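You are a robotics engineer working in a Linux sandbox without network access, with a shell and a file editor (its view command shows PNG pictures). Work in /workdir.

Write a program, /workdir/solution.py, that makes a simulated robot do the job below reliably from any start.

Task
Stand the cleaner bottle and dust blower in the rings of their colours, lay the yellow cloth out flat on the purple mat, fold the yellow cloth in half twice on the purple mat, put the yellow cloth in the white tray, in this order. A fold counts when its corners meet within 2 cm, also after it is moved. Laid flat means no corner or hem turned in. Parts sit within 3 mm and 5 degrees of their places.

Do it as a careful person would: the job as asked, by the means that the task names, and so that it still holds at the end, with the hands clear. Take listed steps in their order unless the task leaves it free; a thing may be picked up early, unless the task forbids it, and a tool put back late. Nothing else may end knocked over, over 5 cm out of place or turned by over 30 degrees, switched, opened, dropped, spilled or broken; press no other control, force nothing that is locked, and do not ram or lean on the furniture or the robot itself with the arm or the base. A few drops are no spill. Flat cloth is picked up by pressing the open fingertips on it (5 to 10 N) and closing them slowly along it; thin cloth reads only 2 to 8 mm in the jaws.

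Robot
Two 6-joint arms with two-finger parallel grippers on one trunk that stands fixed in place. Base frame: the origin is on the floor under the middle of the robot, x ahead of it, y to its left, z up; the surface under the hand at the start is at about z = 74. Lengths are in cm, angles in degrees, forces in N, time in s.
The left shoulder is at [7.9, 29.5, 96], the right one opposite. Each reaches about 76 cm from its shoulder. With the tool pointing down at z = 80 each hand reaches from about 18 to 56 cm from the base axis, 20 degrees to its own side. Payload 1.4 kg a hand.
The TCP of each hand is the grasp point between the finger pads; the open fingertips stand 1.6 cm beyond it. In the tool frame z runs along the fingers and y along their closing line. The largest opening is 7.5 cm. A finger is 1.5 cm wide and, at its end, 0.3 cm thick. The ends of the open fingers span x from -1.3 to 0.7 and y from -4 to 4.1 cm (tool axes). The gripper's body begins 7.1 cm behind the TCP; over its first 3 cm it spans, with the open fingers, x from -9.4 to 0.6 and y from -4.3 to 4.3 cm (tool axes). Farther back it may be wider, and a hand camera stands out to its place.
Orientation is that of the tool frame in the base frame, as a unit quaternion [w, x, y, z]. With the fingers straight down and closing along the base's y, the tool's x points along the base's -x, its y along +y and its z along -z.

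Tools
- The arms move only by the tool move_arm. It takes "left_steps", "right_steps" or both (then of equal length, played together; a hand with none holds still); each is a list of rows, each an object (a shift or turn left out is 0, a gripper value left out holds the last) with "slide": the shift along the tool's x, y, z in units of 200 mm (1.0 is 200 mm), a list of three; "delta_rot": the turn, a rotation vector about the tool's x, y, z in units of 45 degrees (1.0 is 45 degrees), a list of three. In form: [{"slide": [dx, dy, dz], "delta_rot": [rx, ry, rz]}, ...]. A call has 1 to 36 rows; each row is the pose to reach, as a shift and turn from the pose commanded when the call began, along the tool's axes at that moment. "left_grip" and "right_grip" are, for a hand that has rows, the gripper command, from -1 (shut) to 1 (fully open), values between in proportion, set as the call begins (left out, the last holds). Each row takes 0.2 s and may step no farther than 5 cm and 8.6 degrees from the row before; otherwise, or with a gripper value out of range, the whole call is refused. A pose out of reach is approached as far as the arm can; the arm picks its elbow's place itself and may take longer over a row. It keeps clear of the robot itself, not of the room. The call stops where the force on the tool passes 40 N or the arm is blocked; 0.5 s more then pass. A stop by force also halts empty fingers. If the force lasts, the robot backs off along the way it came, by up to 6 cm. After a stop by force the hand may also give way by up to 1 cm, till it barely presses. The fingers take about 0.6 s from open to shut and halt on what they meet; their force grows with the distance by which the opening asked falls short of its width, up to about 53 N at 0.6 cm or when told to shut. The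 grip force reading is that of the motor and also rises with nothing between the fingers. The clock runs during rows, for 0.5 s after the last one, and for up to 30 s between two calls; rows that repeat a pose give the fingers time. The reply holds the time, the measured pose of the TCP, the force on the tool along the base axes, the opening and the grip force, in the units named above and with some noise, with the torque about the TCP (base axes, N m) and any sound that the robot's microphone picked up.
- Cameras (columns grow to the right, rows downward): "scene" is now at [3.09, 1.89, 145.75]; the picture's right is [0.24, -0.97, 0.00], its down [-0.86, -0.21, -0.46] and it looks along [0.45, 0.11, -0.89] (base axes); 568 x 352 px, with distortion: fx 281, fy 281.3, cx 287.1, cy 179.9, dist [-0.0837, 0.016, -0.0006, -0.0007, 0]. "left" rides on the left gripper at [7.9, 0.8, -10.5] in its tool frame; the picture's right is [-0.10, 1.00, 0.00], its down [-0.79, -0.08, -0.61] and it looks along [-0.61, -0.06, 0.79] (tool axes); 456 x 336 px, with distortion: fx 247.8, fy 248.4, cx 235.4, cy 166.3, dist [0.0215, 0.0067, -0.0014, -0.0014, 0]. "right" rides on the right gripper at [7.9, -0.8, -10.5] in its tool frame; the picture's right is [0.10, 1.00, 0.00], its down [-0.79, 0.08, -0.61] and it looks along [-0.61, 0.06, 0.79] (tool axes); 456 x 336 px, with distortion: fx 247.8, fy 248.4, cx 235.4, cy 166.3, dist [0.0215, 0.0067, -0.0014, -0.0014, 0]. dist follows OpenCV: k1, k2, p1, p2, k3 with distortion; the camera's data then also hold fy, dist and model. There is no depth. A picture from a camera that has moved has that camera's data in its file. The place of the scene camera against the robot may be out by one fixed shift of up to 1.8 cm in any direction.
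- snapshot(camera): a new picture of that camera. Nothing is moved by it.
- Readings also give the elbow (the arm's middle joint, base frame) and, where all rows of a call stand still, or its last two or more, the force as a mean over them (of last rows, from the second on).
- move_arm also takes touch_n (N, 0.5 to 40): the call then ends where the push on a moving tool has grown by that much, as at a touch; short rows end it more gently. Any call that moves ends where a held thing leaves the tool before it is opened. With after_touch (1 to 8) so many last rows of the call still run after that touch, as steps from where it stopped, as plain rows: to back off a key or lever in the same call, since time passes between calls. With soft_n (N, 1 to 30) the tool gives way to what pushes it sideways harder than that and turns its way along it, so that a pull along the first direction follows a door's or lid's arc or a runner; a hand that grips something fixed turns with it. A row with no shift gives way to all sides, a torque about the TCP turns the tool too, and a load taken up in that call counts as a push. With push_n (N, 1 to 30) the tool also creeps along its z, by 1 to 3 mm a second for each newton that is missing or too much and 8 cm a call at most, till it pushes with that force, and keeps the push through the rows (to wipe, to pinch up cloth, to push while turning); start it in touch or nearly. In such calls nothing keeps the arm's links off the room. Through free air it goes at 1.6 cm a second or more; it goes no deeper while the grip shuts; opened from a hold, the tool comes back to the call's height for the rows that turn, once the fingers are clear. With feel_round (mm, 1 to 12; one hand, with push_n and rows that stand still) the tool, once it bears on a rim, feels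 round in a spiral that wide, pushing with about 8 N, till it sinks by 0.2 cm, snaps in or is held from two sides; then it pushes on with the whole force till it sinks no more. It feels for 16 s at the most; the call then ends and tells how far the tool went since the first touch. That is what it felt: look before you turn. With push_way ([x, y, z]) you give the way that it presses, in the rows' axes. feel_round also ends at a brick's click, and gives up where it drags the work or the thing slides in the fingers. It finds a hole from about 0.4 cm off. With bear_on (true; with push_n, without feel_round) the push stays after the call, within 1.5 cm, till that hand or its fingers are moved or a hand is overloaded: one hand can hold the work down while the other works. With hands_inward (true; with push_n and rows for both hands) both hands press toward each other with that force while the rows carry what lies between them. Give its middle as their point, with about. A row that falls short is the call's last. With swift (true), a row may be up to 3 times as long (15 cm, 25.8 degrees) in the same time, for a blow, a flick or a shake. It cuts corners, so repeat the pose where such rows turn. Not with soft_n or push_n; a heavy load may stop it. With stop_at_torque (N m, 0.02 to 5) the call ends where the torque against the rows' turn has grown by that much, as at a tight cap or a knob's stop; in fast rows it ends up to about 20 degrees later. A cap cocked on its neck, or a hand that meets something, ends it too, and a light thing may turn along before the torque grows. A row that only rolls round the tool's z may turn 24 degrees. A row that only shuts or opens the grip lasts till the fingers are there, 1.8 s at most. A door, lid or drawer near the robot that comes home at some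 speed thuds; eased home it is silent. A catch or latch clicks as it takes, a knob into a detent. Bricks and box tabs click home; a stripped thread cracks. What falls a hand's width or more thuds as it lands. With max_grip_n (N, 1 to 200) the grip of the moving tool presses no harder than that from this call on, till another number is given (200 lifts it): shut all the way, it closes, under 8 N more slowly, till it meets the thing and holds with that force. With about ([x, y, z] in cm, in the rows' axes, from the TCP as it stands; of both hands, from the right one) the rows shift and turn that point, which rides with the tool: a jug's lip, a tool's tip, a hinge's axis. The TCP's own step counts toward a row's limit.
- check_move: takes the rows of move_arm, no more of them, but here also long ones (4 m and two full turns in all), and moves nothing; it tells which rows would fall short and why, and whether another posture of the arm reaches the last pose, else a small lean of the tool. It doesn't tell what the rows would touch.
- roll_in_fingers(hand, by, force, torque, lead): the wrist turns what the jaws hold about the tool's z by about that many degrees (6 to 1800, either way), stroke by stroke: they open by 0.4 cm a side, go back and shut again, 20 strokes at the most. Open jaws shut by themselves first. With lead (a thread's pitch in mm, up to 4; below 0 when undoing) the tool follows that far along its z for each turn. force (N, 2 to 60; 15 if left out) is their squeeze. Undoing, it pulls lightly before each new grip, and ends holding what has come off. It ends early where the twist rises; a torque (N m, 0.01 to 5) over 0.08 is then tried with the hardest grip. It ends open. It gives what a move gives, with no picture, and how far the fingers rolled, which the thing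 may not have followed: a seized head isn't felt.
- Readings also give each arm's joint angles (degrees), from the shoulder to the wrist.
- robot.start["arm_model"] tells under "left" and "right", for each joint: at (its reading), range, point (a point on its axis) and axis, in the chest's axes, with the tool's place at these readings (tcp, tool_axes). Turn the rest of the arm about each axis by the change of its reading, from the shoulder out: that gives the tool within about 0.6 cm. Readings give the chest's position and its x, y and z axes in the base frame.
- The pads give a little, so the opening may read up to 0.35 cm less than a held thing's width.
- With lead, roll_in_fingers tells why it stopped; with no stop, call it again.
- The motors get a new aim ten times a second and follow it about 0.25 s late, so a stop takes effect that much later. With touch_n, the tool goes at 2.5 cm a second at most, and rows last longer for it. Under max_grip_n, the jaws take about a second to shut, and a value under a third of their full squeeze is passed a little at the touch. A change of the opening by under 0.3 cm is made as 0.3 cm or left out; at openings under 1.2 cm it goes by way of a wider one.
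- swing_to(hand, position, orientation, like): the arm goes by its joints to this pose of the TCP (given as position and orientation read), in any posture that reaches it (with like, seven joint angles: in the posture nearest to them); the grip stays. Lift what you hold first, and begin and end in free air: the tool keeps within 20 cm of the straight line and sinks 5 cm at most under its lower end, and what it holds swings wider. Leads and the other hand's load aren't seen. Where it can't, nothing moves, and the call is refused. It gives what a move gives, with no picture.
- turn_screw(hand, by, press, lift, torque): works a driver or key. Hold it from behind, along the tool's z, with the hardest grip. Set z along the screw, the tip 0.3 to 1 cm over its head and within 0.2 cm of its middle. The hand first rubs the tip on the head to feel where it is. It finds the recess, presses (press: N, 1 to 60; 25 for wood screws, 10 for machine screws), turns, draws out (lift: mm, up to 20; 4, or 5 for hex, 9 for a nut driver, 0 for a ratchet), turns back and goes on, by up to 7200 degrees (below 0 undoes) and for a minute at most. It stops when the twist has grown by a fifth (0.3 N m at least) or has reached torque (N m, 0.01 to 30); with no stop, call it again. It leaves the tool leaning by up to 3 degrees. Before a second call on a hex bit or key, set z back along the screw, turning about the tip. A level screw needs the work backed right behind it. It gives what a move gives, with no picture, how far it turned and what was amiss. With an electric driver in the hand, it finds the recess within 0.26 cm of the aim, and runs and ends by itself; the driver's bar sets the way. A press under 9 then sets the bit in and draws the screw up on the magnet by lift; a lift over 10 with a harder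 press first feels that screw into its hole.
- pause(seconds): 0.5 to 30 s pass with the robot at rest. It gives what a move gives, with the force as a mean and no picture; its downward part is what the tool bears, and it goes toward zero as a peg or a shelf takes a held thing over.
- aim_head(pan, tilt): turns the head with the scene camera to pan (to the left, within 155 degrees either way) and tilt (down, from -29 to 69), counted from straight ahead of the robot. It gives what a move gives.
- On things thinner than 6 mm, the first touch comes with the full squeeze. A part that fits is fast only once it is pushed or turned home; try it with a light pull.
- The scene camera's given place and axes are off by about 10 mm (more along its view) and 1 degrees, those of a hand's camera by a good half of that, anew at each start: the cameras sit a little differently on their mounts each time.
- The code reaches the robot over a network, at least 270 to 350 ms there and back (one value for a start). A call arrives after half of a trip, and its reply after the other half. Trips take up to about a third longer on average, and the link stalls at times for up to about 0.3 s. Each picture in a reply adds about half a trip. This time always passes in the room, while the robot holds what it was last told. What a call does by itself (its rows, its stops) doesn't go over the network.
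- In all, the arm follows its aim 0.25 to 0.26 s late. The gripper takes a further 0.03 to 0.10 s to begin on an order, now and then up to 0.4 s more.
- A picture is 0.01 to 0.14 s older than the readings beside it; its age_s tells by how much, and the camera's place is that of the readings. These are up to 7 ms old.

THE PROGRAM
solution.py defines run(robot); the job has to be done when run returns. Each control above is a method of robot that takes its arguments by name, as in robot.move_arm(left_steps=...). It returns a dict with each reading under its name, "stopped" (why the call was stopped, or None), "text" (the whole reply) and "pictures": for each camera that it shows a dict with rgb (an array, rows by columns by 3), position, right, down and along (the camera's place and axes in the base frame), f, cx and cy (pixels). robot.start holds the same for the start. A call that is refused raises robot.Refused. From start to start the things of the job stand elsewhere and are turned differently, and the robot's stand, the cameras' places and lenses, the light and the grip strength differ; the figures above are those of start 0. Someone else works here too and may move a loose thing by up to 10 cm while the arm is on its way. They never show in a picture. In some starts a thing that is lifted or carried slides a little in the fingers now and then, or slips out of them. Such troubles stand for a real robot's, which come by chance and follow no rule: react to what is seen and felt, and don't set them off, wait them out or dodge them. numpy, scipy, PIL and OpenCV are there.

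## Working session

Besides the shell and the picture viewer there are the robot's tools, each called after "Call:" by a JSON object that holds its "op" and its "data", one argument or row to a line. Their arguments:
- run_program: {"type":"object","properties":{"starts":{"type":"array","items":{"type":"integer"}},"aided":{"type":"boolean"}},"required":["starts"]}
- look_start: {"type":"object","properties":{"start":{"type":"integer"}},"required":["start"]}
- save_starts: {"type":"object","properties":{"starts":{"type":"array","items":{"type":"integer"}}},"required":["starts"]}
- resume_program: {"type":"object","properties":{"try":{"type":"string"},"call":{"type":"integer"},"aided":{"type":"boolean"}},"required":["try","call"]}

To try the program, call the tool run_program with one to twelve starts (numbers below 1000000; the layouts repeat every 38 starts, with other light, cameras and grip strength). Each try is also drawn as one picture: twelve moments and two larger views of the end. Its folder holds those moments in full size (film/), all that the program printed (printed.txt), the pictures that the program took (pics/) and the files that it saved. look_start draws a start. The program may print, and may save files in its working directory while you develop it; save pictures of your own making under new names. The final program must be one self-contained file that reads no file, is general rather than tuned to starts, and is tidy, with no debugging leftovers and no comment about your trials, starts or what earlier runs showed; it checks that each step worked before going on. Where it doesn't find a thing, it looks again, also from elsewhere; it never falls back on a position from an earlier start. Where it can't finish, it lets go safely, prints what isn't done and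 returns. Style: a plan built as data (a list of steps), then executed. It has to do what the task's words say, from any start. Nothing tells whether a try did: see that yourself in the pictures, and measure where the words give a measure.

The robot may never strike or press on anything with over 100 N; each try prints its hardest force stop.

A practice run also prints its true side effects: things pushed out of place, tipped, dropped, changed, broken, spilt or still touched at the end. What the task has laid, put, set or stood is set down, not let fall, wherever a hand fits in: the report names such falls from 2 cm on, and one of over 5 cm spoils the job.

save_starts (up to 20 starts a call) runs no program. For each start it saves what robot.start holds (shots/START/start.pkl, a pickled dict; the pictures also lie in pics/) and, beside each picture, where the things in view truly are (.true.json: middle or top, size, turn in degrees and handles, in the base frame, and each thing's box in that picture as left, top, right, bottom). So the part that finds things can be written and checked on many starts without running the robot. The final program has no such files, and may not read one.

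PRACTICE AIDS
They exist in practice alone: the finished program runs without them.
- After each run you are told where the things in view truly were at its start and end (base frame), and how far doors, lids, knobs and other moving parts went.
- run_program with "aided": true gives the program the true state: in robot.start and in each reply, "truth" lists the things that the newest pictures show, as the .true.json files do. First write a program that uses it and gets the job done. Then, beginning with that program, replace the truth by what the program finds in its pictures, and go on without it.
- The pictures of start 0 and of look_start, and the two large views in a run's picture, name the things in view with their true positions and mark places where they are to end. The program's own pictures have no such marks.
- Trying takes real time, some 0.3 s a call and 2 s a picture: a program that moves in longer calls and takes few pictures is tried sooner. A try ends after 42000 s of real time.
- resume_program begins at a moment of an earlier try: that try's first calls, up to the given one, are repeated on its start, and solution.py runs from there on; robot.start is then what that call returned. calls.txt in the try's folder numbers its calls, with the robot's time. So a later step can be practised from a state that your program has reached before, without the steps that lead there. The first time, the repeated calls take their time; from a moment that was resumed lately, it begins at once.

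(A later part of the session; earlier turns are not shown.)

```bash
cd /workdir && wc -l src/*.py && cat src/80_cloth.py
```

```text
   245 src/10_geometry.py
   145 src/20_rig.py
   176 src/30_survey.py
   208 src/40_things.py
   172 src/50_sheet.py
   180 src/60_job.py
   309 src/70_stand.py
   485 src/80_cloth.py
   252 src/85_fold.py
    41 src/90_plan.py
  2213 total


# ---------------------------------------------------------------- handling the cloth

PINCH = 4.0             # the opening from which the cloth is pinched up
TIP_DEPTH = 3.5         # from a corner to the middle of a pinch that has both fingers on the cloth
GATHER = 4.7            # the opening from which a line across the cloth is pinched up
CLOSING = (3.8, 2.9, 2.0, 1.2, 0.6, 0)      # the openings by which the fingers close on that line
FIRM = 9                # the push that keeps both fingertips from slipping on the cloth
ROUNDS = 70             # how often the cloth is laid down anew or mended at most, till it lies flat
SQUARE = SIDE / 2 * np.array([(-1, -1), (1, -1), (1, 1), (-1, 1)])
NEAR, FAR, LEFT, RIGHT = [3, 0], [2, 1], [2, 3], [0, 1]     # the corners that the left and the right hand take for a hem
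BLUNT = 1.3             # how far the outline may stay from a corner of a flat cloth
FLAP = 2.7              # a corner that is turned in by less than this does not fall out by its weight
MARGIN = 8.0            # from a hem to the line by which the cloth is laid down
EMPTY = 0.08            # the opening under which the jaws hold nothing


class Draper:
    """Pinches up the cloth, carries it over the mat and lets go of it."""

    def __init__(self, worker):
        self.worker = worker
        self.rig, self.survey, self.arms = worker.rig, worker.survey, worker.arms
        self.held = set()

    def survey_bench(self):
        """Looks at the cloth and chooses the line along which it is laid: before the robot, on the mat, clear of the tray."""
        view = self.worker.overview()
        self.worker.locate_tray(view)
        x, y = self.survey.to_mat(np.mean([arm.linkage.base for arm in self.arms.values()], 0))
        tray = self.survey.to_mat(self.worker.tray[0])[1] - TRAY[1] / 2
        middle = min(np.clip(y, -4.5, 2), tray - SIDE / 2 - 2)
        self.origin = np.array([x - 6, middle])
        self.near = -MAT[0] / 2 - self.origin[0]
        self.wall, self.mat_side, self.robot_line, self.tray_side = np.array([-52, -MAT[1] / 2, y, tray]) - middle
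        return Sheet(view, self.survey)

    def spot(self, ahead, aside):
        return self.survey.from_mat(self.origin + [ahead, aside])

    def on_bench(self, point):
        return self.survey.to_mat(point) - self.origin

    def on_mat(self, points):
        """Whether points lie on the mat or, where the tray leaves too little of it free, just beside it."""
        ahead, aside = self.on_bench(points).T
        return ahead.min() > self.near and aside.min() > min(self.mat_side, -SIDE / 2 - 2.4) and aside.max() < self.tray_side - 0.5

    def above(self, point, height, axes):
        """Fingertips at a height over a point."""
        return at(point, self.worker.table + height), axes

    def tips(self, hand, ahead, aside, height, yaw, lean=8, tilt=0):
        """Fingertips over a spot of the bench, tilted its forward way; the yaw counts from there, as far as the wrist turns."""
        spot = self.spot(ahead, aside)
        way = self.arms[hand].bearing_to(spot)
        axes = facing(way + np.clip(wrap(self.survey.mat_yaw + yaw - way), -105, 105), lean)
        return self.above(spot, height, turn(at(heading(self.survey.mat_yaw - 90), 0) * tilt) @ axes)

    def touching(self, point, axes, height):
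        """The tool's pose that has the fingertips at a height over a point."""
        return at(point, self.worker.table + height) - TIP * axes[:, 2], axes

    def place_of(self, hand):
        return self.worker.tips(hand)[0][:2]

    def fingertips(self, hand):
        position, axes = self.arms[hand].pose
        return position + TIP * axes[:, 2]

    def height(self, hand):
        return self.fingertips(hand)[2] - self.worker.table

    def sheet(self, camera="scene", height=0.2):
        return Sheet(self.survey.look(camera), self.survey, height)

    def postures(self, hand, point, ridge, twists=(0, 12, -12, 25, -25)):
        """Ways to pinch at a point, facing along the ridge that is to rise, the best first: merit and the tool's axes."""
        options = []
        for twist in twists:
            for lean in (-20, -8, 0, 8, 16, 24, 31, 38, 44):
                axes = facing(bearing(ridge) + twist, lean)
                margin = self.worker.margin(hand, [self.touching(point, axes, height) for height in (0, 7)])
                options.append((min(margin, 1.5) - 0.03 * abs(wrap(twist, 180)) - 0.01 * abs(lean - 8), axes))
        return sorted(options, key=lambda option: -option[0])

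    def pair_postures(self, points, ridges, **wishes):
        """Merit and axes of the best way for both hands to pinch at once."""
        options = [[(merit, axes, self.arms[hand].balls(self.touching(points[hand], axes, 0)))
                    for merit, axes in self.postures(hand, points[hand], ridges[hand], **wishes)[:14]] for hand in HANDS]
        pairs = [((a[0], b[0], min(room_between(a[2], b[2]) - ARMS_APART - 2, 1.5)), a[1], b[1]) for a in options[0] for b in options[1]]
        merits, *axes = max(pairs, key=lambda pair: 2 * min(pair[0]) + sum(pair[0]))
        return min(merits), dict(zip(HANDS, axes))

    def hover(self, points, axes, height=6.0, opening=PINCH):
        """Brings the fingers over their points, the nearer one first unless the other hand is in its way."""
        goals = {hand: self.touching(point, axes[hand], height) for hand, point in points.items()}
        for hand in sorted(goals, key=lambda hand: (self.worker.margin(hand, [goals[hand]]) < 0, goals[hand][0][0])):
            if not self.worker.travel(hand, goals[hand], opening=opening, hold=1, max_grip_n=200):
                raise Setback("the hands do not get at the yellow cloth")

    def bear_down(self, hands, force, shifts=None, step=0.8, **options):
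        """Keeps the fingertips pressed on the table, at rest or while they slide."""
        down = unit(np.mean([self.arms[hand].told[1].T @ -UP for hand in hands], 0))
        self.rig.move({hand: shifted(self.arms[hand].goal, at(shifts[hand], 0) if shifts else 0) for hand in hands},
                      step=step, push_n=force, push_way=down.tolist(), **options)

    def settle(self, hands, force):
        """Lowers the fingertips till they bear on what is under them."""
        for _ in range(4):
            before = {hand: self.height(hand) for hand in hands}
            self.bear_down(hands, force, hold=3)
            if all(before[hand] - self.height(hand) < 0.3 for hand in hands):
                return

    def press(self, points, axes, force, stack=0.0):
        """Sets the fingertips down on the cloth."""
        for height, step in ((2.4, 2), (0.7, 0.8)):
            self.rig.move({hand: self.touching(points[hand], axes[hand], stack + height) for hand in points}, step=step, exact=True)
        self.settle(points, force)

    def slide(self, shifts, force=4, step=0.8):
        """Slides the pressed fingertips, and the top layer of the cloth with them; friction makes the arms trail their command."""
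        goals = {hand: self.fingertips(hand)[:2] + shift for hand, shift in shifts.items()}
        ways, ahead = {hand: unit(shift) for hand, shift in shifts.items()}, {hand: -length(shift) for hand, shift in shifts.items()}
        for share in (1, 0.6, 0.6, 0.6, 0.6, 0.6, 0.6, 0.6):
            rests = {hand: (goal - self.fingertips(hand)[:2]) @ ways[hand] for hand, goal in goals.items()}
            rests = {hand: max(share * rest, 0.3) for hand, rest in rests.items() if rest > 0.15 and ahead[hand] < 2.5}
            if not rests:
                break
            self.bear_down(rests, force, {hand: rest * ways[hand] for hand, rest in rests.items()}, step, hold=1)
            ahead.update({hand: ahead[hand] + rest for hand, rest in rests.items()})
        self.bear_down(ways, force, {hand: -0.6 * max(ahead[hand], 0) * way for hand, way in ways.items()})

    def gather(self, hands, openings, force=FIRM):
        """Closes the pressed fingertips along the cloth, from one opening to the next."""
        places = {hand: self.fingertips(hand)[:2] for hand in hands}
        for opening in openings:
            shifts = {hand: 1.5 * (place - self.fingertips(hand)[:2]) for hand, place in places.items()}
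            self.bear_down(hands, force, shifts, hold=1 if opening else 5, opening=opening)

    def pinch(self, points, axes, openings=(0,), force=7):
        """Presses the open fingertips on the cloth and closes them along it; where that leaves them empty, once more."""
        for push in (force, FIRM):
            self.press(points, axes, push)
            self.gather(points, openings, push)
            self.held.update(points)
            if not self.worker.sweep({hand: [self.above(self.place_of(hand), 1.8, axes[hand])] for hand in points}, step=1):
                self.rig.grip(points, 0)
            points = {hand: points[hand] for hand in points if self.arms[hand].gap < EMPTY}
            if not points:
                return
            self.held.difference_update(points)
            self.rig.grip(points, PINCH + 1)
        raise Setback("the fingers came up empty")

    def pinch_line(self, points, axes):
        """Pinches up a line across the flat cloth with both hands, slowly, so that one even ridge rises."""
        self.hover(points, axes, 4, GATHER)
        self.pinch(points, axes, CLOSING, FIRM)

    def carry(self, ways, **options):
        if not self.worker.sweep(ways, **options) or any(self.arms[hand].gap < EMPTY for hand in self.held):
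            raise Setback("the yellow cloth did not come along")

    def rise(self, hands, height=8.0):
        self.held.difference_update(hands)
        self.worker.sweep({hand: [shifted(self.worker.tips(hand), up * UP) for up in (1.5, height)] for hand in hands})

    def lower(self, hands, height):
        self.worker.sweep({hand: [self.above(self.place_of(hand), height, self.worker.tips(hand)[1])] for hand in hands},
                          step=0.6, exact=True)

    def release(self, *hands):
        """Lets go just over the table, so that no fold is pressed into the cloth."""
        self.lower(hands, 1.2)
        self.rig.grip(hands, PINCH)
        self.rise(hands)

    def put_down(self):
        """Lays down whatever the hands still hold, and gets them clear of it."""
        holding = [hand for hand in HANDS if hand in self.held and self.arms[hand].gap >= EMPTY]
        for hand in HANDS:
            if hand not in holding and not self.worker.is_parked(hand):
                self.rig.grip([hand], PINCH)
                self.rise([hand], max(2, 10 - self.height(hand)))
                self.worker.park(hand)
        if holding:
            middle = self.on_bench(np.mean([self.place_of(hand) for hand in holding], 0))
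            shift = self.spot(*np.clip(middle, (32, self.wall + 28), (52, self.tray_side - 18))) - self.spot(*middle)
            self.worker.sweep({hand: [self.above(self.place_of(hand) + shift, height, self.worker.tips(hand)[1])
                                      for height in (max(self.height(hand), 7), 2)] for hand in holding})
            self.release(*holding)
        self.held.clear()


class Spreader(Draper):
    """Lays the cloth out flat. A fold that is pressed stays in it, so corners are left to hang and to trail."""

    def middle(self):
        return self.on_bench((self.place_of("left") + self.place_of("right")) / 2)

    def apart(self):
        return length(self.place_of("left") - self.place_of("right"))

    def carry_pair(self, stations, yaws, **options):
        """Carries the cloth between both hands; a station gives ahead, aside, height, their distance and their tilt."""
        self.carry({hand: [self.tips(hand, ahead, aside + SIGN[hand] * span / 2, height, yaw, tilt=tilt)
                           for ahead, aside, height, span, tilt in stations] for hand, yaw in zip(HANDS, yaws)}, **options)

    def take(self, hand, point, axes):
        self.hover({hand: point}, {hand: axes})
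        self.pinch({hand: point}, {hand: axes})

    def take_heap(self, hand, sheet, attempt):
        """Pinches the heap well inside its outline, if the hand gets there."""
        for point in sheet.inner_points()[attempt % 3::3]:
            merit, axes = self.postures(hand, point, heading(self.arms[hand].bearing_to(point) - 20))[0]
            if merit > 0.5:
                self.take(hand, point, axes)
                return True
        return False

    def take_tip(self, tip, inward):
        """Pinches a tip of the outline with the right hand, facing out of the cloth, after a look from close by."""
        merit, axes = self.postures("right", tip + TIP_DEPTH * inward, -inward, (0, 12, -12, 25, -25, 40, -40))[0]
        if merit < -0.5:
            raise Setback("no hand gets at the yellow cloth")
        self.hover({"right": tip + TIP_DEPTH * inward}, {"right": axes}, 5)
        self.pinch({"right": self.sheet("right").tip_near(tip, -inward) + TIP_DEPTH * inward}, {"right": axes})

    def fetch(self):
        """Lifts the cloth with the left hand and lays it where the right one gets at it."""
        here = self.on_bench(self.place_of("left"))
        self.carry({"left": [self.tips("left", *here, 20, -20), self.tips("left", 34, min(here[1], 12), 46, -30),
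                             self.tips("left", 34, 6, 30, -30), self.tips("left", 36, -10, 3, -40)]})
        self.release("left")

    def trail(self):
        """Lets the cloth hang from the right hand and trails it over the bench; a corner ends farthest from the hand."""
        start = np.array([38.0, min(self.tray_side - 11, 17)])
        yaw = -math.degrees(math.asin(min((start[1] - self.wall - 14) / 52, 1)))
        start[0] -= 14 * heading(yaw)[0]
        here = self.on_bench(self.place_of("right"))
        self.carry({"right": [shifted(self.worker.tips("right"), 9 * UP), self.tips("right", *(here + start) / 2, 36, 0, 25),
                              self.tips("right", *start, 51, yaw, 35)]}, step=2.8, hold=4)
        self.carry({"right": [self.tips("right", *(start + far * heading(yaw)), height, yaw, lean)
                              for far, height, lean in ((7, 45, 35), (41, 8, 15), (52, 2.5, 8))]})

    def change_ends(self, sheet):
        """Lets go of the trailed cloth and pinches its farthest tip instead."""
        tip, inward, _ = sheet.corner(length(sheet.points - self.place_of("right")).argmax())
        self.release("right")
        self.take_tip(tip, inward)

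    def take_shoulder(self, failed):
        """Trails the cloth till it is as long as its diagonal, so that a corner is held, and pinches it with the left hand too."""
        for _ in range(5):
            self.trail()
            sheet = self.sheet()
            if length(sheet.points - self.place_of("right")).max() > DIAGONAL - 9:
                taken = self.take_second(self.shoulders(sheet), failed)
                if taken:
                    return failed + taken
            self.change_ends(sheet)
            failed = []
        raise Setback("no corner of the yellow cloth is to be found")

    def shoulders(self, sheet):
        """Places for the left hand where the trailed cloth is widest, about a hem's length from the right one, with their merit."""
        held, found = self.place_of("right"), []
        distances = length(sheet.points - held)
        for side in (1, -1):
            way = side * left_of(unit(sheet.points[distances.argmax()] - held))
            shoulder = sheet.points[np.where((distances > 25) & (distances < SIDE), sheet.points @ way, -np.inf).argmax()]
            found.append((min((shoulder - held) @ way, 10), shoulder - 2.4 * way + 1.5 * unit(held - shoulder)))
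        return found

    def next_corners(self, sheet):
        """Places for the left hand at a corner that lies at the near end of a hem from the right one, with their merit."""
        held, found = self.place_of("right"), []
        for index in sheet.tips():
            tip, _, angle = sheet.corner(index)
            if 27 < length(tip - held) < SIDE + 1 and angle < 120 and self.on_bench(tip)[0] < self.on_bench(held)[0] - 18:
                found.append((-self.on_bench(tip)[1] / 5, sheet.side_grip(index, held, -1, 5.5)[0]))
        return found

    def take_second(self, places, failed=()):
        """Pinches the best of some places with the left hand, facing the right one, but none where that has failed; gives the place."""
        options = [(worth, point, *self.postures("left", point, self.place_of("right") - point)[0]) for worth, point in places
                   if all(length(point - known) > 5 for known in failed)]
        options = [(worth + 3 * merit, point, axes) for worth, point, merit, axes in options if merit > -0.5]
        if options:
            _, point, axes = max(options, key=lambda option: option[0])
            self.take("left", point, axes)
            return [point]
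        return []

    def lay_roughly(self):
        """Hangs the cloth up between both hands and lays it down away from the robot; the left hand lets go."""
        span, yaws = self.apart() + 0.5, (-80, -60)
        near, aside = max(self.near + 2, 25), min(self.tray_side - 12 - span / 2, 0)
        pivot, shares = self.place_of("right"), np.array([0.33, 0.67, 1])
        ways = self.survey.mat_yaw + 110 + (1 - shares) * wrap(bearing(self.place_of("left") - pivot) - self.survey.mat_yaw - 110)
        self.carry({hand: [self.above(pivot + reach * heading(way), 12 * share, self.worker.tips(hand)[1]) for way, share in zip(ways, shares)]
                    for hand, reach in zip(HANDS, (span - 1, 0))})
        self.carry_pair([(near + 3, aside, 39, span - 0.5, 0), (near, aside, 37, span, 0)], yaws, hold=4)
        self.carry_pair([(near + 1, aside, 33, span, 0), (near + 27, aside, 7, span, 15), (61, aside, 2, span - 0.3, 20)], yaws)
        self.release("left")
        self.worker.park("left")

    def open_out(self, sheet, attempt):
        """Gets a corner of the heap into the right hand and lays the cloth down by that and a second place, till a hem lies clean."""
        if not self.take_heap("right", sheet, attempt):
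            if not self.take_heap("left", sheet, attempt):
                raise Setback("no hand gets at the yellow cloth")
            return self.fetch()
        places, failed = [], []
        for tries in range(6):
            if not self.take_second(places):
                failed = self.take_shoulder(failed)
            self.lay_roughly()
            sheet = self.sheet()
            if any(flaw < 2.2 + 0.4 * tries and way < 0 for flaw, way, _ in self.hems_of(sheet)):
                break
            places = self.next_corners(sheet)
        self.release("right")

    def hems_of(self, sheet):
        """Stretches of the outline that may be the near or the far hem, the cleanest first: flaw, the way out across it, its ends."""
        tips, found = sheet.tips(), []
        for ends in itertools.permutations(tips, 2):
            chord = np.diff(self.on_bench(sheet.points[list(ends)]), axis=0)[0]
            if 26 < length(chord) < SIDE + 2 and abs(unit(chord)[1]) > 0.7 and sheet.bulge(*ends) < 6:
                angles = sum(max(abs(sheet.corner(index)[2] - 95) - 15, 0) for index in ends)
                found.append((max(SIDE - 2 - length(chord), 0) + max(sheet.bulge(*ends) - 1.6, 0) + angles / 10, np.sign(chord[1]), ends))
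        return sorted(found)

    def lay(self, way, margin, flip):
        """Hangs the cloth up by a line near a hem and lays it down that way, away from the robot or toward it.

        The hands go back as the margin lands, so that its hem trails too; this leaves a pleat behind it."""
        span, leaf, drag, yaws = min(self.apart() + 2, SIDE - 2.5), SIDE - margin, margin + 3, (-90, 90)
        free = max(self.near + 19.5, 44.8) - way * SIDE / 2
        end, tilt = free + way * (leaf - 0.55 * drag), 33 * way
        back = end - 0.58 * margin * way
        lifted = [(*(self.middle() - [6 * way * (-1) ** flip, 0]), 12, self.apart(), 0)]
        self.carry_pair(lifted + [(free + 4.5 * way, 0, leaf + 3, span, 0), (free - 4.5 * way, 0, leaf + 2, span, 0)], yaws, hold=3)
        self.carry_pair([(free - 3.5 * way, 0, leaf - 1.5, span, 0), (free + way * (leaf - drag - 2.5), 0, drag + 1, span, tilt),
                         (end, 0, drag, span, tilt)], yaws, step=1.8)
        self.carry_pair([(end, 0, margin - 0.5, span, tilt), (back, 0, margin - 4.5, span, tilt), (back, 0, 2.2, span, tilt)], yaws, step=1.2)
        self.rig.grip(HANDS, 3)
        self.worker.sweep({hand: [shifted(self.worker.tips(hand), at(-2 * way * heading(self.survey.mat_yaw), 2.5))] for hand in HANDS})
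        self.rise(HANDS)

    def lay_by_hem(self, sheet, lays):
        """Lays the cloth down anew by the cleanest hem that the hands get at, and draws that hem to its place.

        A small flap that could not be stroked out lies underneath, so then the cloth is turned over."""
        options = []
        for flaw, way, ends in self.hems_of(sheet)[:4]:
            grips = [sheet.side_grip(index, sheet.points[far], side, MARGIN) for index, far, side in zip(ends, ends[::-1], (-1, 1))]
            points = {hand: point for hand, (point, _) in zip(HANDS, grips[::-int(way)])}
            merit, axes = self.pair_postures(points, {hand: points[other(hand)] - points[hand] for hand in HANDS}, twists=(0, 12, -12))
            if merit > 0 and flaw < 6:
                options.append((flaw + 0.2 * way + 0.5 * lays.count(way), way, np.mean([margin for _, margin in grips]), points, axes))
        if not options:
            return False
        _, way, margin, points, axes = min(options, key=lambda option: option[0])
        flip = bool(lays) and sheet.share > 0.9 and BLUNT < Quad(sheet, self.survey.mat_yaw).blunt.max() < FLAP
        way *= (-1) ** flip
        lays.append(way)
        self.pinch_line(points, axes)
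        self.lay(way, margin, flip)
        self.stretch(Quad(self.survey_bench(), self.survey.mat_yaw), FAR if way > 0 else NEAR)
        return True

    def square_for(self, tips, pair):
        """The corners of the flat cloth in a good place, as near as can be to most of these tips; a near or far pair hardly counts."""
        model, trust = SQUARE @ [1, 1j], np.array([0.01 if k in pair and pair in (NEAR, FAR) else 1 for k in range(4)])
        tips, weights = self.on_bench(tips) @ [1, 1j], trust
        for _ in range(12):
            middle, centre = np.average([tips, model], 1, weights)
            spin = np.exp(1j * np.clip(np.angle(weights @ ((tips - middle) * np.conj(model - centre))), -0.13, 0.13))
            square = middle + (model - centre) * spin
            weights = trust / np.maximum(np.abs(square - tips), 0.4)
        square = np.c_[square.real, square.imag]
        square += np.minimum([66, min(self.tray_side - 1.5, SIDE / 2 + 4)] - square.max(0), 0)
        square += np.maximum([max(self.near + 1.2, 24), max(self.mat_side + 1, -SIDE / 2 - 4)] - square.min(0), 0)
        return np.array([self.spot(*corner) for corner in square])

    def stretch(self, quad, pair):
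        """Presses on two corners and draws them taut and then to where they belong, which pulls the pleats out."""
        square = self.square_for(quad.tips, pair)
        outward = unit(square - square.mean(0))[pair]
        beyond = np.maximum(((quad.tips - quad.corners)[pair] * outward).sum(1, keepdims=True), 0)
        points, shifts = quad.tips[pair] - (1.85 + np.minimum(beyond, 0.8)) * outward, (square - quad.tips)[pair] + 0.5 * outward
        ends = dict(zip(HANDS, points + shifts))
        merit, axes = self.pair_postures(ends, {hand: end - self.arms[hand].linkage.base for hand, end in ends.items()},
                                         twists=(0, 25, -25, 50, -50))
        if merit < 0:
            return False
        self.hover(dict(zip(HANDS, points)), axes, 5, 0)
        self.press(dict(zip(HANDS, points)), axes, 4, 0.3)
        along = unit(points[0] - points[1])
        taut = np.outer(shifts @ along, along)
        for part in (taut, shifts - taut):
            self.slide(dict(zip(HANDS, part)))
        self.rise(HANDS, 6)
        return True

    def smooth(self, quad, k):
        """Pins the cloth with one fingertip and strokes a corner out with the other by opening the hand."""
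        hand, corner, out = HANDS[k < 2], quad.corners[k], -unit(quad.hems(k).sum(0))
        merit, axes = self.postures(hand, corner - 3 * out, left_of(out), (0, 15, -15, 30, -30, 180, 165, -165, 150, -150))[0]
        if merit < 0:
            return False
        way = unit(axes[:2, 1]) * np.sign(axes[:2, 1] @ out)
        axes = turn(at(left_of(way), 0) * -2) @ axes
        start = corner - 6.8 * way - 0.7 * np.clip(-8 * axes[2, 0], -1, 1) * axes[:2, 0]
        self.hover({hand: start}, {hand: axes}, 4, 0)
        self.press({hand: start}, {hand: axes}, 5)
        for opening in (2.5, 5, JAWS):
            self.bear_down([hand], 5, {hand: start + opening / 2 * way - self.fingertips(hand)[:2]}, 0.7, hold=1, opening=opening)
        self.rise([hand], 5)
        return True

    def remedies(self, quad, lays):
        """What may be done about the flaws of a cloth that lies open, each with how much it promises."""
        short = SIDE - length(np.roll(quad.tips, -1, 0) - quad.tips)
        if short.max() > 15 or quad.blunt.max() > 4:
            return []
        found = [(2 * blunt, self.smooth, k) for k, blunt in enumerate(quad.blunt) if BLUNT < blunt and (blunt < FLAP or lays > 2)]
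        for pair in (NEAR, FAR, LEFT, RIGHT):
            square = self.square_for(quad.tips, pair)
            needs = (square - quad.tips)[pair]
            gain = (needs * unit(square - square.mean(0))[pair]).sum() + 0.5 * length(needs).sum()
            gain += SIDE - length(np.subtract(*quad.tips[pair]))
            if gain > 2 and quad.blunt[pair].max() < FLAP and (pair in (NEAR, FAR) or min(short[0], short[2]) < 5):
                found.append((gain - 2, self.stretch, pair))
        return found

    def mend(self, sheet, lays, tried):
        """Tries the best remedy; one that has been tried is tried again only if the cloth has since come to lie more open."""
        quad = Quad(sheet, self.survey.mat_yaw)
        for _, act, place in sorted(self.remedies(quad, lays), key=lambda remedy: -remedy[0]):
            if sheet.share > tried.get((act, str(place)), 0) + 0.04:
                tried[act, str(place)] = sheet.share
                if act(quad, place):
                    return True
        return False

    def is_flat(self, sheet):
        """Whether the cloth lies flat on the mat, where it can be folded."""
        quad = Quad(sheet, self.survey.mat_yaw)
        ahead, aside = self.on_bench(quad.middle)
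        return (quad.measures(SIDE, SIDE, 1.1) and quad.ragged < 1.0 and quad.blunt.max() < BLUNT and self.on_mat(quad.corners) and
                40 < ahead < 51 and abs(aside) < 4.5 and abs(wrap(bearing(quad.ahead) - self.survey.mat_yaw)) < 12)

    def within_reach(self):
        """Whether each hand gets at its side of the place where the cloth is to lie."""
        return all(length(self.spot(45, sign * SIDE / 2) - self.arms[hand].linkage.base) < 55 for hand, sign in SIGN.items())

    def spread(self):
        """Opens the heap, lays it down by a hem and mends what is left, till the cloth lies flat."""
        heaps, lays, tried = 0, [], {}
        for _ in range(ROUNDS):
            try:
                sheet = self.survey_bench()
                if not self.within_reach():
                    raise Trouble("the mat is out of one hand's reach")
                if self.is_flat(sheet):
                    return
                if self.rig.time_used > 1:
                    break
                if lays and sheet.share > 0.6 and self.mend(sheet, len(lays), tried):
                    continue
                tried = {}
                if not (sheet.share > 0.6 and len(lays) < 4 and self.lay_by_hem(sheet, lays)):
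                    heaps, lays = heaps + 1, []
                    self.open_out(sheet, heaps - 1)
            except Setback:
                self.put_down()
        raise Trouble("the yellow cloth does not lie flat")
```

```bash
cd /workdir && cat src/85_fold.py src/90_plan.py
```

```text
HALF = 17.7                 # the width of a folded half
BARE = 0.8                  # how far the lower hem is to stand out, so that a pinch takes both layers
ASIDE = 12.7                # how far from its middle the hands press on the upper half to slide it
LAG = {"left": 0.6, "right": 0.05}      # how far it stays behind them, as the left arm gives more that way
FIRST_WAY = 50              # the first fold is laid askew, so that both arms get at the line of the second
SECOND_WAY = 165            # the way in which the second fold is laid
# How the line of each fold comes down: how far it is from its end, and how high.
FIRST_LANDING = ((22, 21.5), (22, 17.3), (14, 14.1), (8, 9.5), (3.5, 4.5), (1, 2), (0, 1.5))
SECOND_LANDING = ((27, 21.5), (27, 16.6), (17.4, 14.1), (12.1, 9.5), (8.1, 4.5), (6, 1.7), (0, 1.2))
SECOND_TILT = 45            # the fingers point along the trailing cloth, so that its layers bend alike
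TAUT = 0.8                  # how far each hand is sent outward along a fold's line at least
ASTRIDE = 5.8               # the opening from which the lower hem is pinched up
SCOOP = 2.8                 # the opening that takes all layers between the fingers
OFF_MIDDLE = 1.2            # how far toward the hems they are taken
PACKET = 17.9               # the side of the cloth when it is folded twice and all its layers are flush
MEET = 2.0                  # how far apart the corners of the folded cloth may be


class Folder(Draper):
    """Folds the flat cloth twice and draws it into the tray."""

    def __init__(self, worker):
        super().__init__(worker)
        self.skew = 0.0     # how far to the left the second fold is taken at the hems, and to the right at the first fold

    def lying(self, way, depth, width, leeway, what):
        """The edges of the cloth, if it lies on the mat with these measures along a way and across it."""
        quad = Quad(self.survey_bench(), self.survey.mat_yaw + way)
        inner = quad.corners + 0.7 * leeway * unit(quad.middle - quad.corners)
        if not (quad.measures(depth, width, leeway) and quad.ragged < leeway + 0.3 and self.on_mat(inner)):
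            raise Setback(f"the yellow cloth does not lie {what} on the mat")
        return quad

    @staticmethod
    def stations(grip, middle, ahead, end, way, landing, tilt):
        """Fingertips on the way that lifts a fold's line, turns it and lays it down at an end, the hems trailing."""
        (point, axes), rows = grip, []
        point = middle + max(length(point - middle) + TAUT, HALF / 2 - 0.2) * unit(point - middle)
        landing = [(end - rest * way, height, 1, 1) for rest, height in landing]
        for place, height, turned, tilted in [(middle, 10, 0, 0), ((2 * middle + landing[0][0]) / 3, 18, 0.3, 0.5)] + landing:
            spin = turn(UP * turned * wrap(bearing(way) - bearing(ahead)))
            rows.append((place + spin[:2, :2] @ (point - middle), height, spin @ turn(at(left_of(ahead), 0) * tilt * tilted) @ axes))
        return rows

    def fold(self, ahead, end, way, landing, tilt):
        """Lifts the cloth by the line that both hands hold; the half that lay ahead of it comes to lie underneath."""
        grips = {hand: (self.place_of(hand), self.worker.tips(hand)[1]) for hand in HANDS}
        middle = np.mean([point for point, _ in grips.values()], 0)
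        ways = {hand: [self.above(*row) for row in self.stations(grip, middle, ahead, end, way, landing, tilt)] for hand, grip in grips.items()}
        self.carry({hand: rows[:3] for hand, rows in ways.items()}, step=2, hold=2)
        self.carry({hand: rows[3:] for hand, rows in ways.items()}, step=1.6, hold=1)
        self.rig.grip(HANDS, 3)
        self.worker.sweep({hand: [shifted(rows[-1], at(way * tilt / 15, 2))] for hand, rows in ways.items()}, step=1.5)
        self.rise(HANDS)

    def hem_misses(self, quad):
        """How far each hand is to slide the upper half toward the fold."""
        middle = quad.corners[[0, 3]].mean(0)
        self.hover({"right": middle}, {"right": facing(bearing(quad.ahead), 25)}, 5)
        bare = bare_hem(self.survey.look("right"), self.worker.table + 0.2, middle, quad.ahead, (-ASIDE, ASIDE))
        if bare is None:
            bare = np.minimum(2 * (HALF - 0.2 - quad.sides[[0, 2]]), -0.1)
        return dict(zip(("right", "left"), BARE - bare))

    def look_at_corner(self, hand, quad, k, floor=0.0):
        """Places near a corner from which the top layer runs on, as a hand sees them from close by."""
        inward = unit(quad.hems(k).sum(0))
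        tips = self.above(quad.corners[k] + 3.5 * inward, 8, facing(bearing(inward), 12))
        self.worker.travel(hand, self.worker.reaching(hand, tips), opening=JAWS)
        return upper_layer(self.survey.look(hand), self.worker.table + floor + 0.2, quad.corners[k], quad.hems(k))

    def side_miss(self, quad):
        """How far the upper half is to go to the left, by how much of the lower one shows at either end."""
        right, left = self.look_at_corner("right", quad, 0)[:, ::-1], self.look_at_corner("left", quad, 3)
        return np.subtract(*(places[places[:, 1] < 4, 0].min(initial=3) for places in (left, right)))

    def slide_upper(self, quad, depths, shifts):
        """Presses both hands on the upper half, each at some distance from the fold, and slides it."""
        points = {hand: quad.corners[1:3].mean(0) - depths[hand] * quad.ahead + sign * ASIDE * quad.left for hand, sign in SIGN.items()}
        ends = {hand: self.above(points[hand] + shifts[hand] + 2.5 * quad.ahead, 0, facing(bearing(-quad.left), 8)) for hand in HANDS}
        axes = {hand: self.worker.reaching(hand, end)[1] for hand, end in ends.items()}
        self.hover(points, axes, 3.5, opening=0)
        self.press(points, axes, 4, 0.3)
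        self.slide({hand: shift for hand, shift in shifts.items() if length(shift) > 0.15})
        self.bear_down(HANDS, 4, {hand: 1.2 * sign * quad.left for hand, sign in SIGN.items()}, 0.4, hold=1)
        self.rise(HANDS, 5)

    def match_hems(self):
        """Slides the upper half of the first fold till the lower hem stands out evenly and by very little, and the ends are flush."""
        for attempt in range(8):
            quad = self.lying(FIRST_WAY, HALF + 0.5, SIDE + 0.5, 3.5, "folded")
            misses, slack = self.hem_misses(quad), 1 + attempt / 6
            if abs(misses["left"] + misses["right"]) > 0.45 * slack or abs(misses["left"] - misses["right"]) > 0.55 * slack:
                depths = {hand: 4 if miss > -0.2 else 13 for hand, miss in misses.items()}
                drift, twist = 0.25 * np.clip(min(misses.values()), 0, 2), (misses["left"] - misses["right"]) / (2 * ASIDE)
                self.slide_upper(quad, depths, {hand: (miss + np.clip(2 * miss, -0.25, LAG[hand])) * quad.ahead +
                                                (drift + twist * depths[hand]) * quad.left for hand, miss in misses.items()})
                continue
            miss = self.side_miss(quad)
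            if abs(miss) < 0.45 * slack:
                return
            self.slide_upper(quad, dict.fromkeys(HANDS, 13), dict.fromkeys(HANDS, (miss + 0.3 * np.sign(miss)) * quad.left))
        raise Setback("the hems of the yellow cloth do not meet")

    def middle_of(self, hand, place, inward, axes):
        """The middle of a long edge, as seen by the hand that is to pinch it."""
        tips = shifted(self.above(place + 6 * inward * (axes[:2, 0] @ inward > 0), 0, axes), -12.5 * axes[:, 2])
        self.worker.travel(hand, self.worker.reaching(hand, tips), opening=0, hold=1, max_grip_n=200)
        sheet, along = self.sheet(hand), left_of(inward)
        ends = [side * sheet.edge_offset(place + 6.5 * inward - side * HALF * along, side * along, 3, 4.5) for side in (1, -1)]
        aside, deeper = np.nan_to_num([np.mean(ends), sheet.edge_offset(place, inward, 2.5, 4.5)])
        return place + aside * (abs(aside) < 1) * along + deeper * inward

    def fold_once(self):
        """Lifts the cloth by its middle line, lays it down folded and matches its hems."""
        quad = self.lying(0, SIDE, SIDE, 1.6, "flat")
        places = {"left": quad.corners[2:].mean(0), "right": quad.corners[:2].mean(0)}
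        axes = {hand: facing(bearing(-sign * quad.left), 8) for hand, sign in SIGN.items()}
        points = {hand: self.middle_of(hand, places[hand], -sign * quad.left, axes[hand]) - INSET * sign * quad.left for hand, sign in SIGN.items()}
        self.pinch_line(points, axes)
        way = heading(self.survey.mat_yaw + FIRST_WAY)
        middle = self.spot(max(41.5, self.near + 20), min(self.robot_line + 4, self.tray_side - 21.5))
        self.fold(quad.ahead, middle + (HALF / 2 - 1.2) * way, way, FIRST_LANDING, 0)
        self.match_hems()

    def press_heels(self, hand, point, axes, opening, force=FIRM):
        """Presses the lowest corners of the open, leaning fingertips on a point; gives where they have come to rest."""
        heel = 0.7 * np.sign(-axes[2, 0]) * axes[:, 0]
        self.worker.sweep({hand: [self.above(point - heel[:2], 3.5, axes)]}, opening=opening, hold=1)
        self.press({hand: point - heel[:2]}, {hand: axes}, force, 0.3)
        return self.fingertips(hand) + heel

    def press_spine(self, place, inward, shift):
        """Presses the left hand on the middle of the first fold."""
        hand, yaw = "left", bearing(inward)
        axes = max(facing(yaw + 180, -20), facing(yaw, 20), key=lambda axes: min(self.arms[hand].slack(self.touching(place, axes, 4)), 4))
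        return self.press_heels(hand, self.middle_of(hand, place, inward, axes) + 0.6 * inward + shift, axes, GATHER)[:2], axes

    def press_hems(self, aim, inward, axes):
        """Presses the right hand on the lower hem and closes the fingers a little, till that is seen to rise between them."""
        hand, along = "right", left_of(inward)
        for _ in range(7):
            heel = self.press_heels(hand, aim, axes, ASTRIDE)
            self.gather([hand], (GATHER,))
            sheet = self.sheet(hand, heel[2] - 0.15 - self.worker.table)
            edge = np.mean([sheet.edge_offset(heel[:2] + aside * along, inward, 3) for aside in (-4.5, 4.5)])
            if np.isnan(edge):
                break
            if edge < 0.5 and sheet.edge_offset(heel[:2] + 3 * inward, inward, 5, 1.5, 0) + 3 > edge + 0.5:
                return
            self.bear_down([hand], FIRM, hold=1, opening=ASTRIDE)
            self.rise([hand], 2.5)
            aim = aim + 0.6 * (edge + 0.1) * inward
            if abs(edge + 0.1) < 0.3:
                self.press_heels(hand, aim + 2 * inward, axes, ASTRIDE, 4)
                self.slide({hand: 0.6 * inward})
                self.rise([hand], 2.5)
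        raise Setback("the fingers do not get the lower hem")

    def pinch_ridge(self, heels, axes):
        """Shuts both pressed hands on the ridge between them; one that this leaves empty pinches once more, farther in."""
        self.gather(HANDS, CLOSING)
        for hand, farther in zip(HANDS, (1, 0.6)):
            if self.arms[hand].gap < EMPTY:
                self.rise([hand], 2.5)
                self.press_heels(hand, heels[hand] + farther * unit(heels[other(hand)] - heels[hand]), axes[hand], GATHER)
                self.gather([hand], CLOSING)
        self.held.update(HANDS)
        self.carry({hand: [shifted(self.worker.tips(hand), at(0.4 * unit(heels[hand] - heels[other(hand)]), 2))] for hand in HANDS}, step=0.6)

    def fold_twice(self):
        """Raises a ridge across the middle of the strip, takes it at both ends and lays the strip down by that line."""
        quad = self.lying(FIRST_WAY, HALF, SIDE, 2.2, "folded")
        heels, axes = {}, {"right": facing(bearing(quad.ahead), 34)}
        heels["left"], axes["left"] = self.press_spine(quad.corners[1:3].mean(0), -quad.ahead, -self.skew * quad.left)
        place = quad.corners[[0, 3]].mean(0)
        seen = self.middle_of("right", place, quad.ahead, axes["right"])
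        heels["right"] = seen + 0.6 * quad.ahead + (self.skew - 0.3 - (seen - place) @ quad.left / 2) * quad.left
        self.press_hems(heels["right"], quad.ahead, axes["right"])
        self.pinch_ridge(heels, axes)
        end = self.spot(max(42, self.near + 9), min(self.robot_line + 4, self.tray_side - 23.5))
        self.fold(quad.left, end, heading(self.survey.mat_yaw + SECOND_WAY), SECOND_LANDING, SECOND_TILT)
        quad = self.lying(SECOND_WAY, PACKET, PACKET, 2.8, "folded twice")
        top = self.top_corner("right", quad)
        self.allow_for_skew(quad, top)
        self.check_corners(quad, top, 0.6)

    def top_corner(self, hand, quad, floor=0.0):
        """How far inside of the outline's corner the top layer of the folded cloth ends, along either hem."""
        return min(self.look_at_corner(hand, quad, 3, floor), key=length, default=np.full(2, HALF))

    def allow_for_skew(self, quad, top):
        """Halves that lie askew widen the outline, and the top corner tells which way; a next fold is taken to make up for that."""
        wider = max(quad.sides[3] - PACKET - 0.3, 0)
        self.skew = np.clip(self.skew + 0.2 * (wider - 2 * np.clip(top[0] - 1.2, 0, wider)), -0.6, 0.6)

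    def check_corners(self, quad, top, leeway):
        """Makes sure that all four corners meet: the top one is seen, and a hidden one that is off changes the outline.

        A fold that is in doubt is made anew as long as there is much time left."""
        doubt = max(2.5 * (length(top) - MEET), np.abs(quad.sides - PACKET).max()) - leeway
        if doubt > 1.2 * self.rig.time_used ** 3:
            raise Setback("the corners of the yellow cloth do not meet")
        if doubt > 0.3:
            print("Time is short: the corners of the yellow cloth may be more than 2 cm apart.")

    def lying_in_tray(self):
        """The edges of the cloth, if it lies folded in the tray's large compartment."""
        middle, yaw = self.worker.in_tray(CLOTH_SPOT), self.worker.tray[1]
        quad = Quad(Sheet(self.worker.overview(), self.survey, TRAY_FLOOR + 0.4), yaw + 90)
        if np.abs((quad.tips - middle[:2]) @ turn([0, 0, yaw])[:2, :2]).max() > COMPARTMENT / 2 + 1 or not quad.measures(PACKET, PACKET, 2.8):
            raise Setback("the yellow cloth does not lie folded in the tray")
        return quad

    @staticmethod
    def leading(way, tilt):
        """Tool axes for a hand that leads along a way with one finger above the other."""
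        return turn(at(heading(way + 90), 0) * tilt) @ facing(way - 90)

    def scoop(self):
        """Slips the lower finger under the last fold and shuts the jaws on all layers; gives the way out and how far in they hold."""
        for force, back in ((3, 0.8), (5, 0.5), (7, 0.2)):
            quad = self.lying(SECOND_WAY, PACKET, PACKET, 2.2, "folded twice")
            edge, way, axes = quad.corners[1:3].mean(0) + OFF_MIDDLE * quad.left, quad.ahead, self.leading(bearing(quad.ahead), 57)
            lower = axes[:, 1] * (SCOOP / 2 + 0.3)
            start = edge + 1.3 * way - lower[:2]
            self.hover({"left": start + way}, {"left": axes}, 5, SCOOP)
            self.press({"left": start}, {"left": axes}, force, -lower[2])
            self.slide({"left": -3.3 * way}, force, step=0.2)
            self.slide({"left": back * way}, 3, step=0.3)
            self.rig.grip(["left"], 0)
            if self.arms["left"].gap >= EMPTY:
                self.held.add("left")
                return way, (edge - self.fingertips("left")[:2]) @ way
            self.rise(["left"])
        raise Setback("the fingers do not get under the yellow cloth")

    def draw_into_tray(self):
        """Draws the cloth by its last fold over the tray's rim, so that its layers stay together."""
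        worker, (out, depth) = self.worker, self.scoop()
        first, last, end = bearing(out), worker.tray[1] + 90, HALF / 2 + 0.8 - depth
        way = [self.above(self.place_of("left") + 5 * unit(out + heading(last)), 3, self.leading(first + wrap(last - first) / 4, 52))]
        way += [(worker.in_tray((CLOTH_SPOT[0] - OFF_MIDDLE, aside), height), self.leading(last + askew, tilt))
                for aside, height, askew, tilt in ((-19, 5, 15, 48), (-12, 5.5, 5, 46), (end - 8, 4.5, 0, 44), (end, 2.4, 0, 36))]
        self.carry({"left": way}, step=1.2, hold=1)
        self.rig.grip(["left"], 2)
        worker.sweep({"left": [shifted(way[-1], at(2.8 * heading(last), 3.4))]}, step=0.8)
        self.rise(["left"])
        quad = self.lying_in_tray()
        self.check_corners(quad, self.top_corner("left", quad, TRAY_FLOOR), 1.35)


# ---------------------------------------------------------------- the plan

# What is to be done and how, how the hands are emptied if that fails, and how many steps to go back then.
Step = collections.namedtuple("Step", "words act let_go back")
SETBACKS = 25


def build_plan(worker):
    stander, spreader, folder = Stander(worker), Spreader(worker), Folder(worker)
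    return [Step("survey the bench", worker.calibrate, worker.park, 0),
            Step("stand the cleaner bottle in the blue ring", lambda: stander.stand(BOTTLE), stander.put_down, 0),
            Step("stand the dust blower in the red ring", lambda: stander.stand(BLOWER), stander.put_down, 0),
            Step("lay the yellow cloth flat on the mat", spreader.spread, spreader.put_down, 0),
            Step("fold the yellow cloth in half", folder.fold_once, folder.put_down, 1),
            Step("fold the yellow cloth in half again", folder.fold_twice, folder.put_down, 2),
            Step("put the yellow cloth in the tray", folder.draw_into_tray, folder.put_down, 3)]


def execute(plan, robot):
    done, setbacks = 0, 0
    while done < len(plan):
        step = plan[done]
        try:
            step.act()
            done += 1
        except (Setback, Trouble, robot.Refused) as failure:
            step.let_go()
            setbacks += 1
            if isinstance(failure, Trouble) or setbacks > SETBACKS:
                print(f"Stopped: {failure}. Not done: {'; '.join(step.words for step in plan[done:])}.")
                return
            done -= step.back
            print(f"Once more, since {failure}: {plan[done].words}.")


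def run(robot):
    worker = Worker(robot)
    execute(build_plan(worker), robot)
    worker.park()
```

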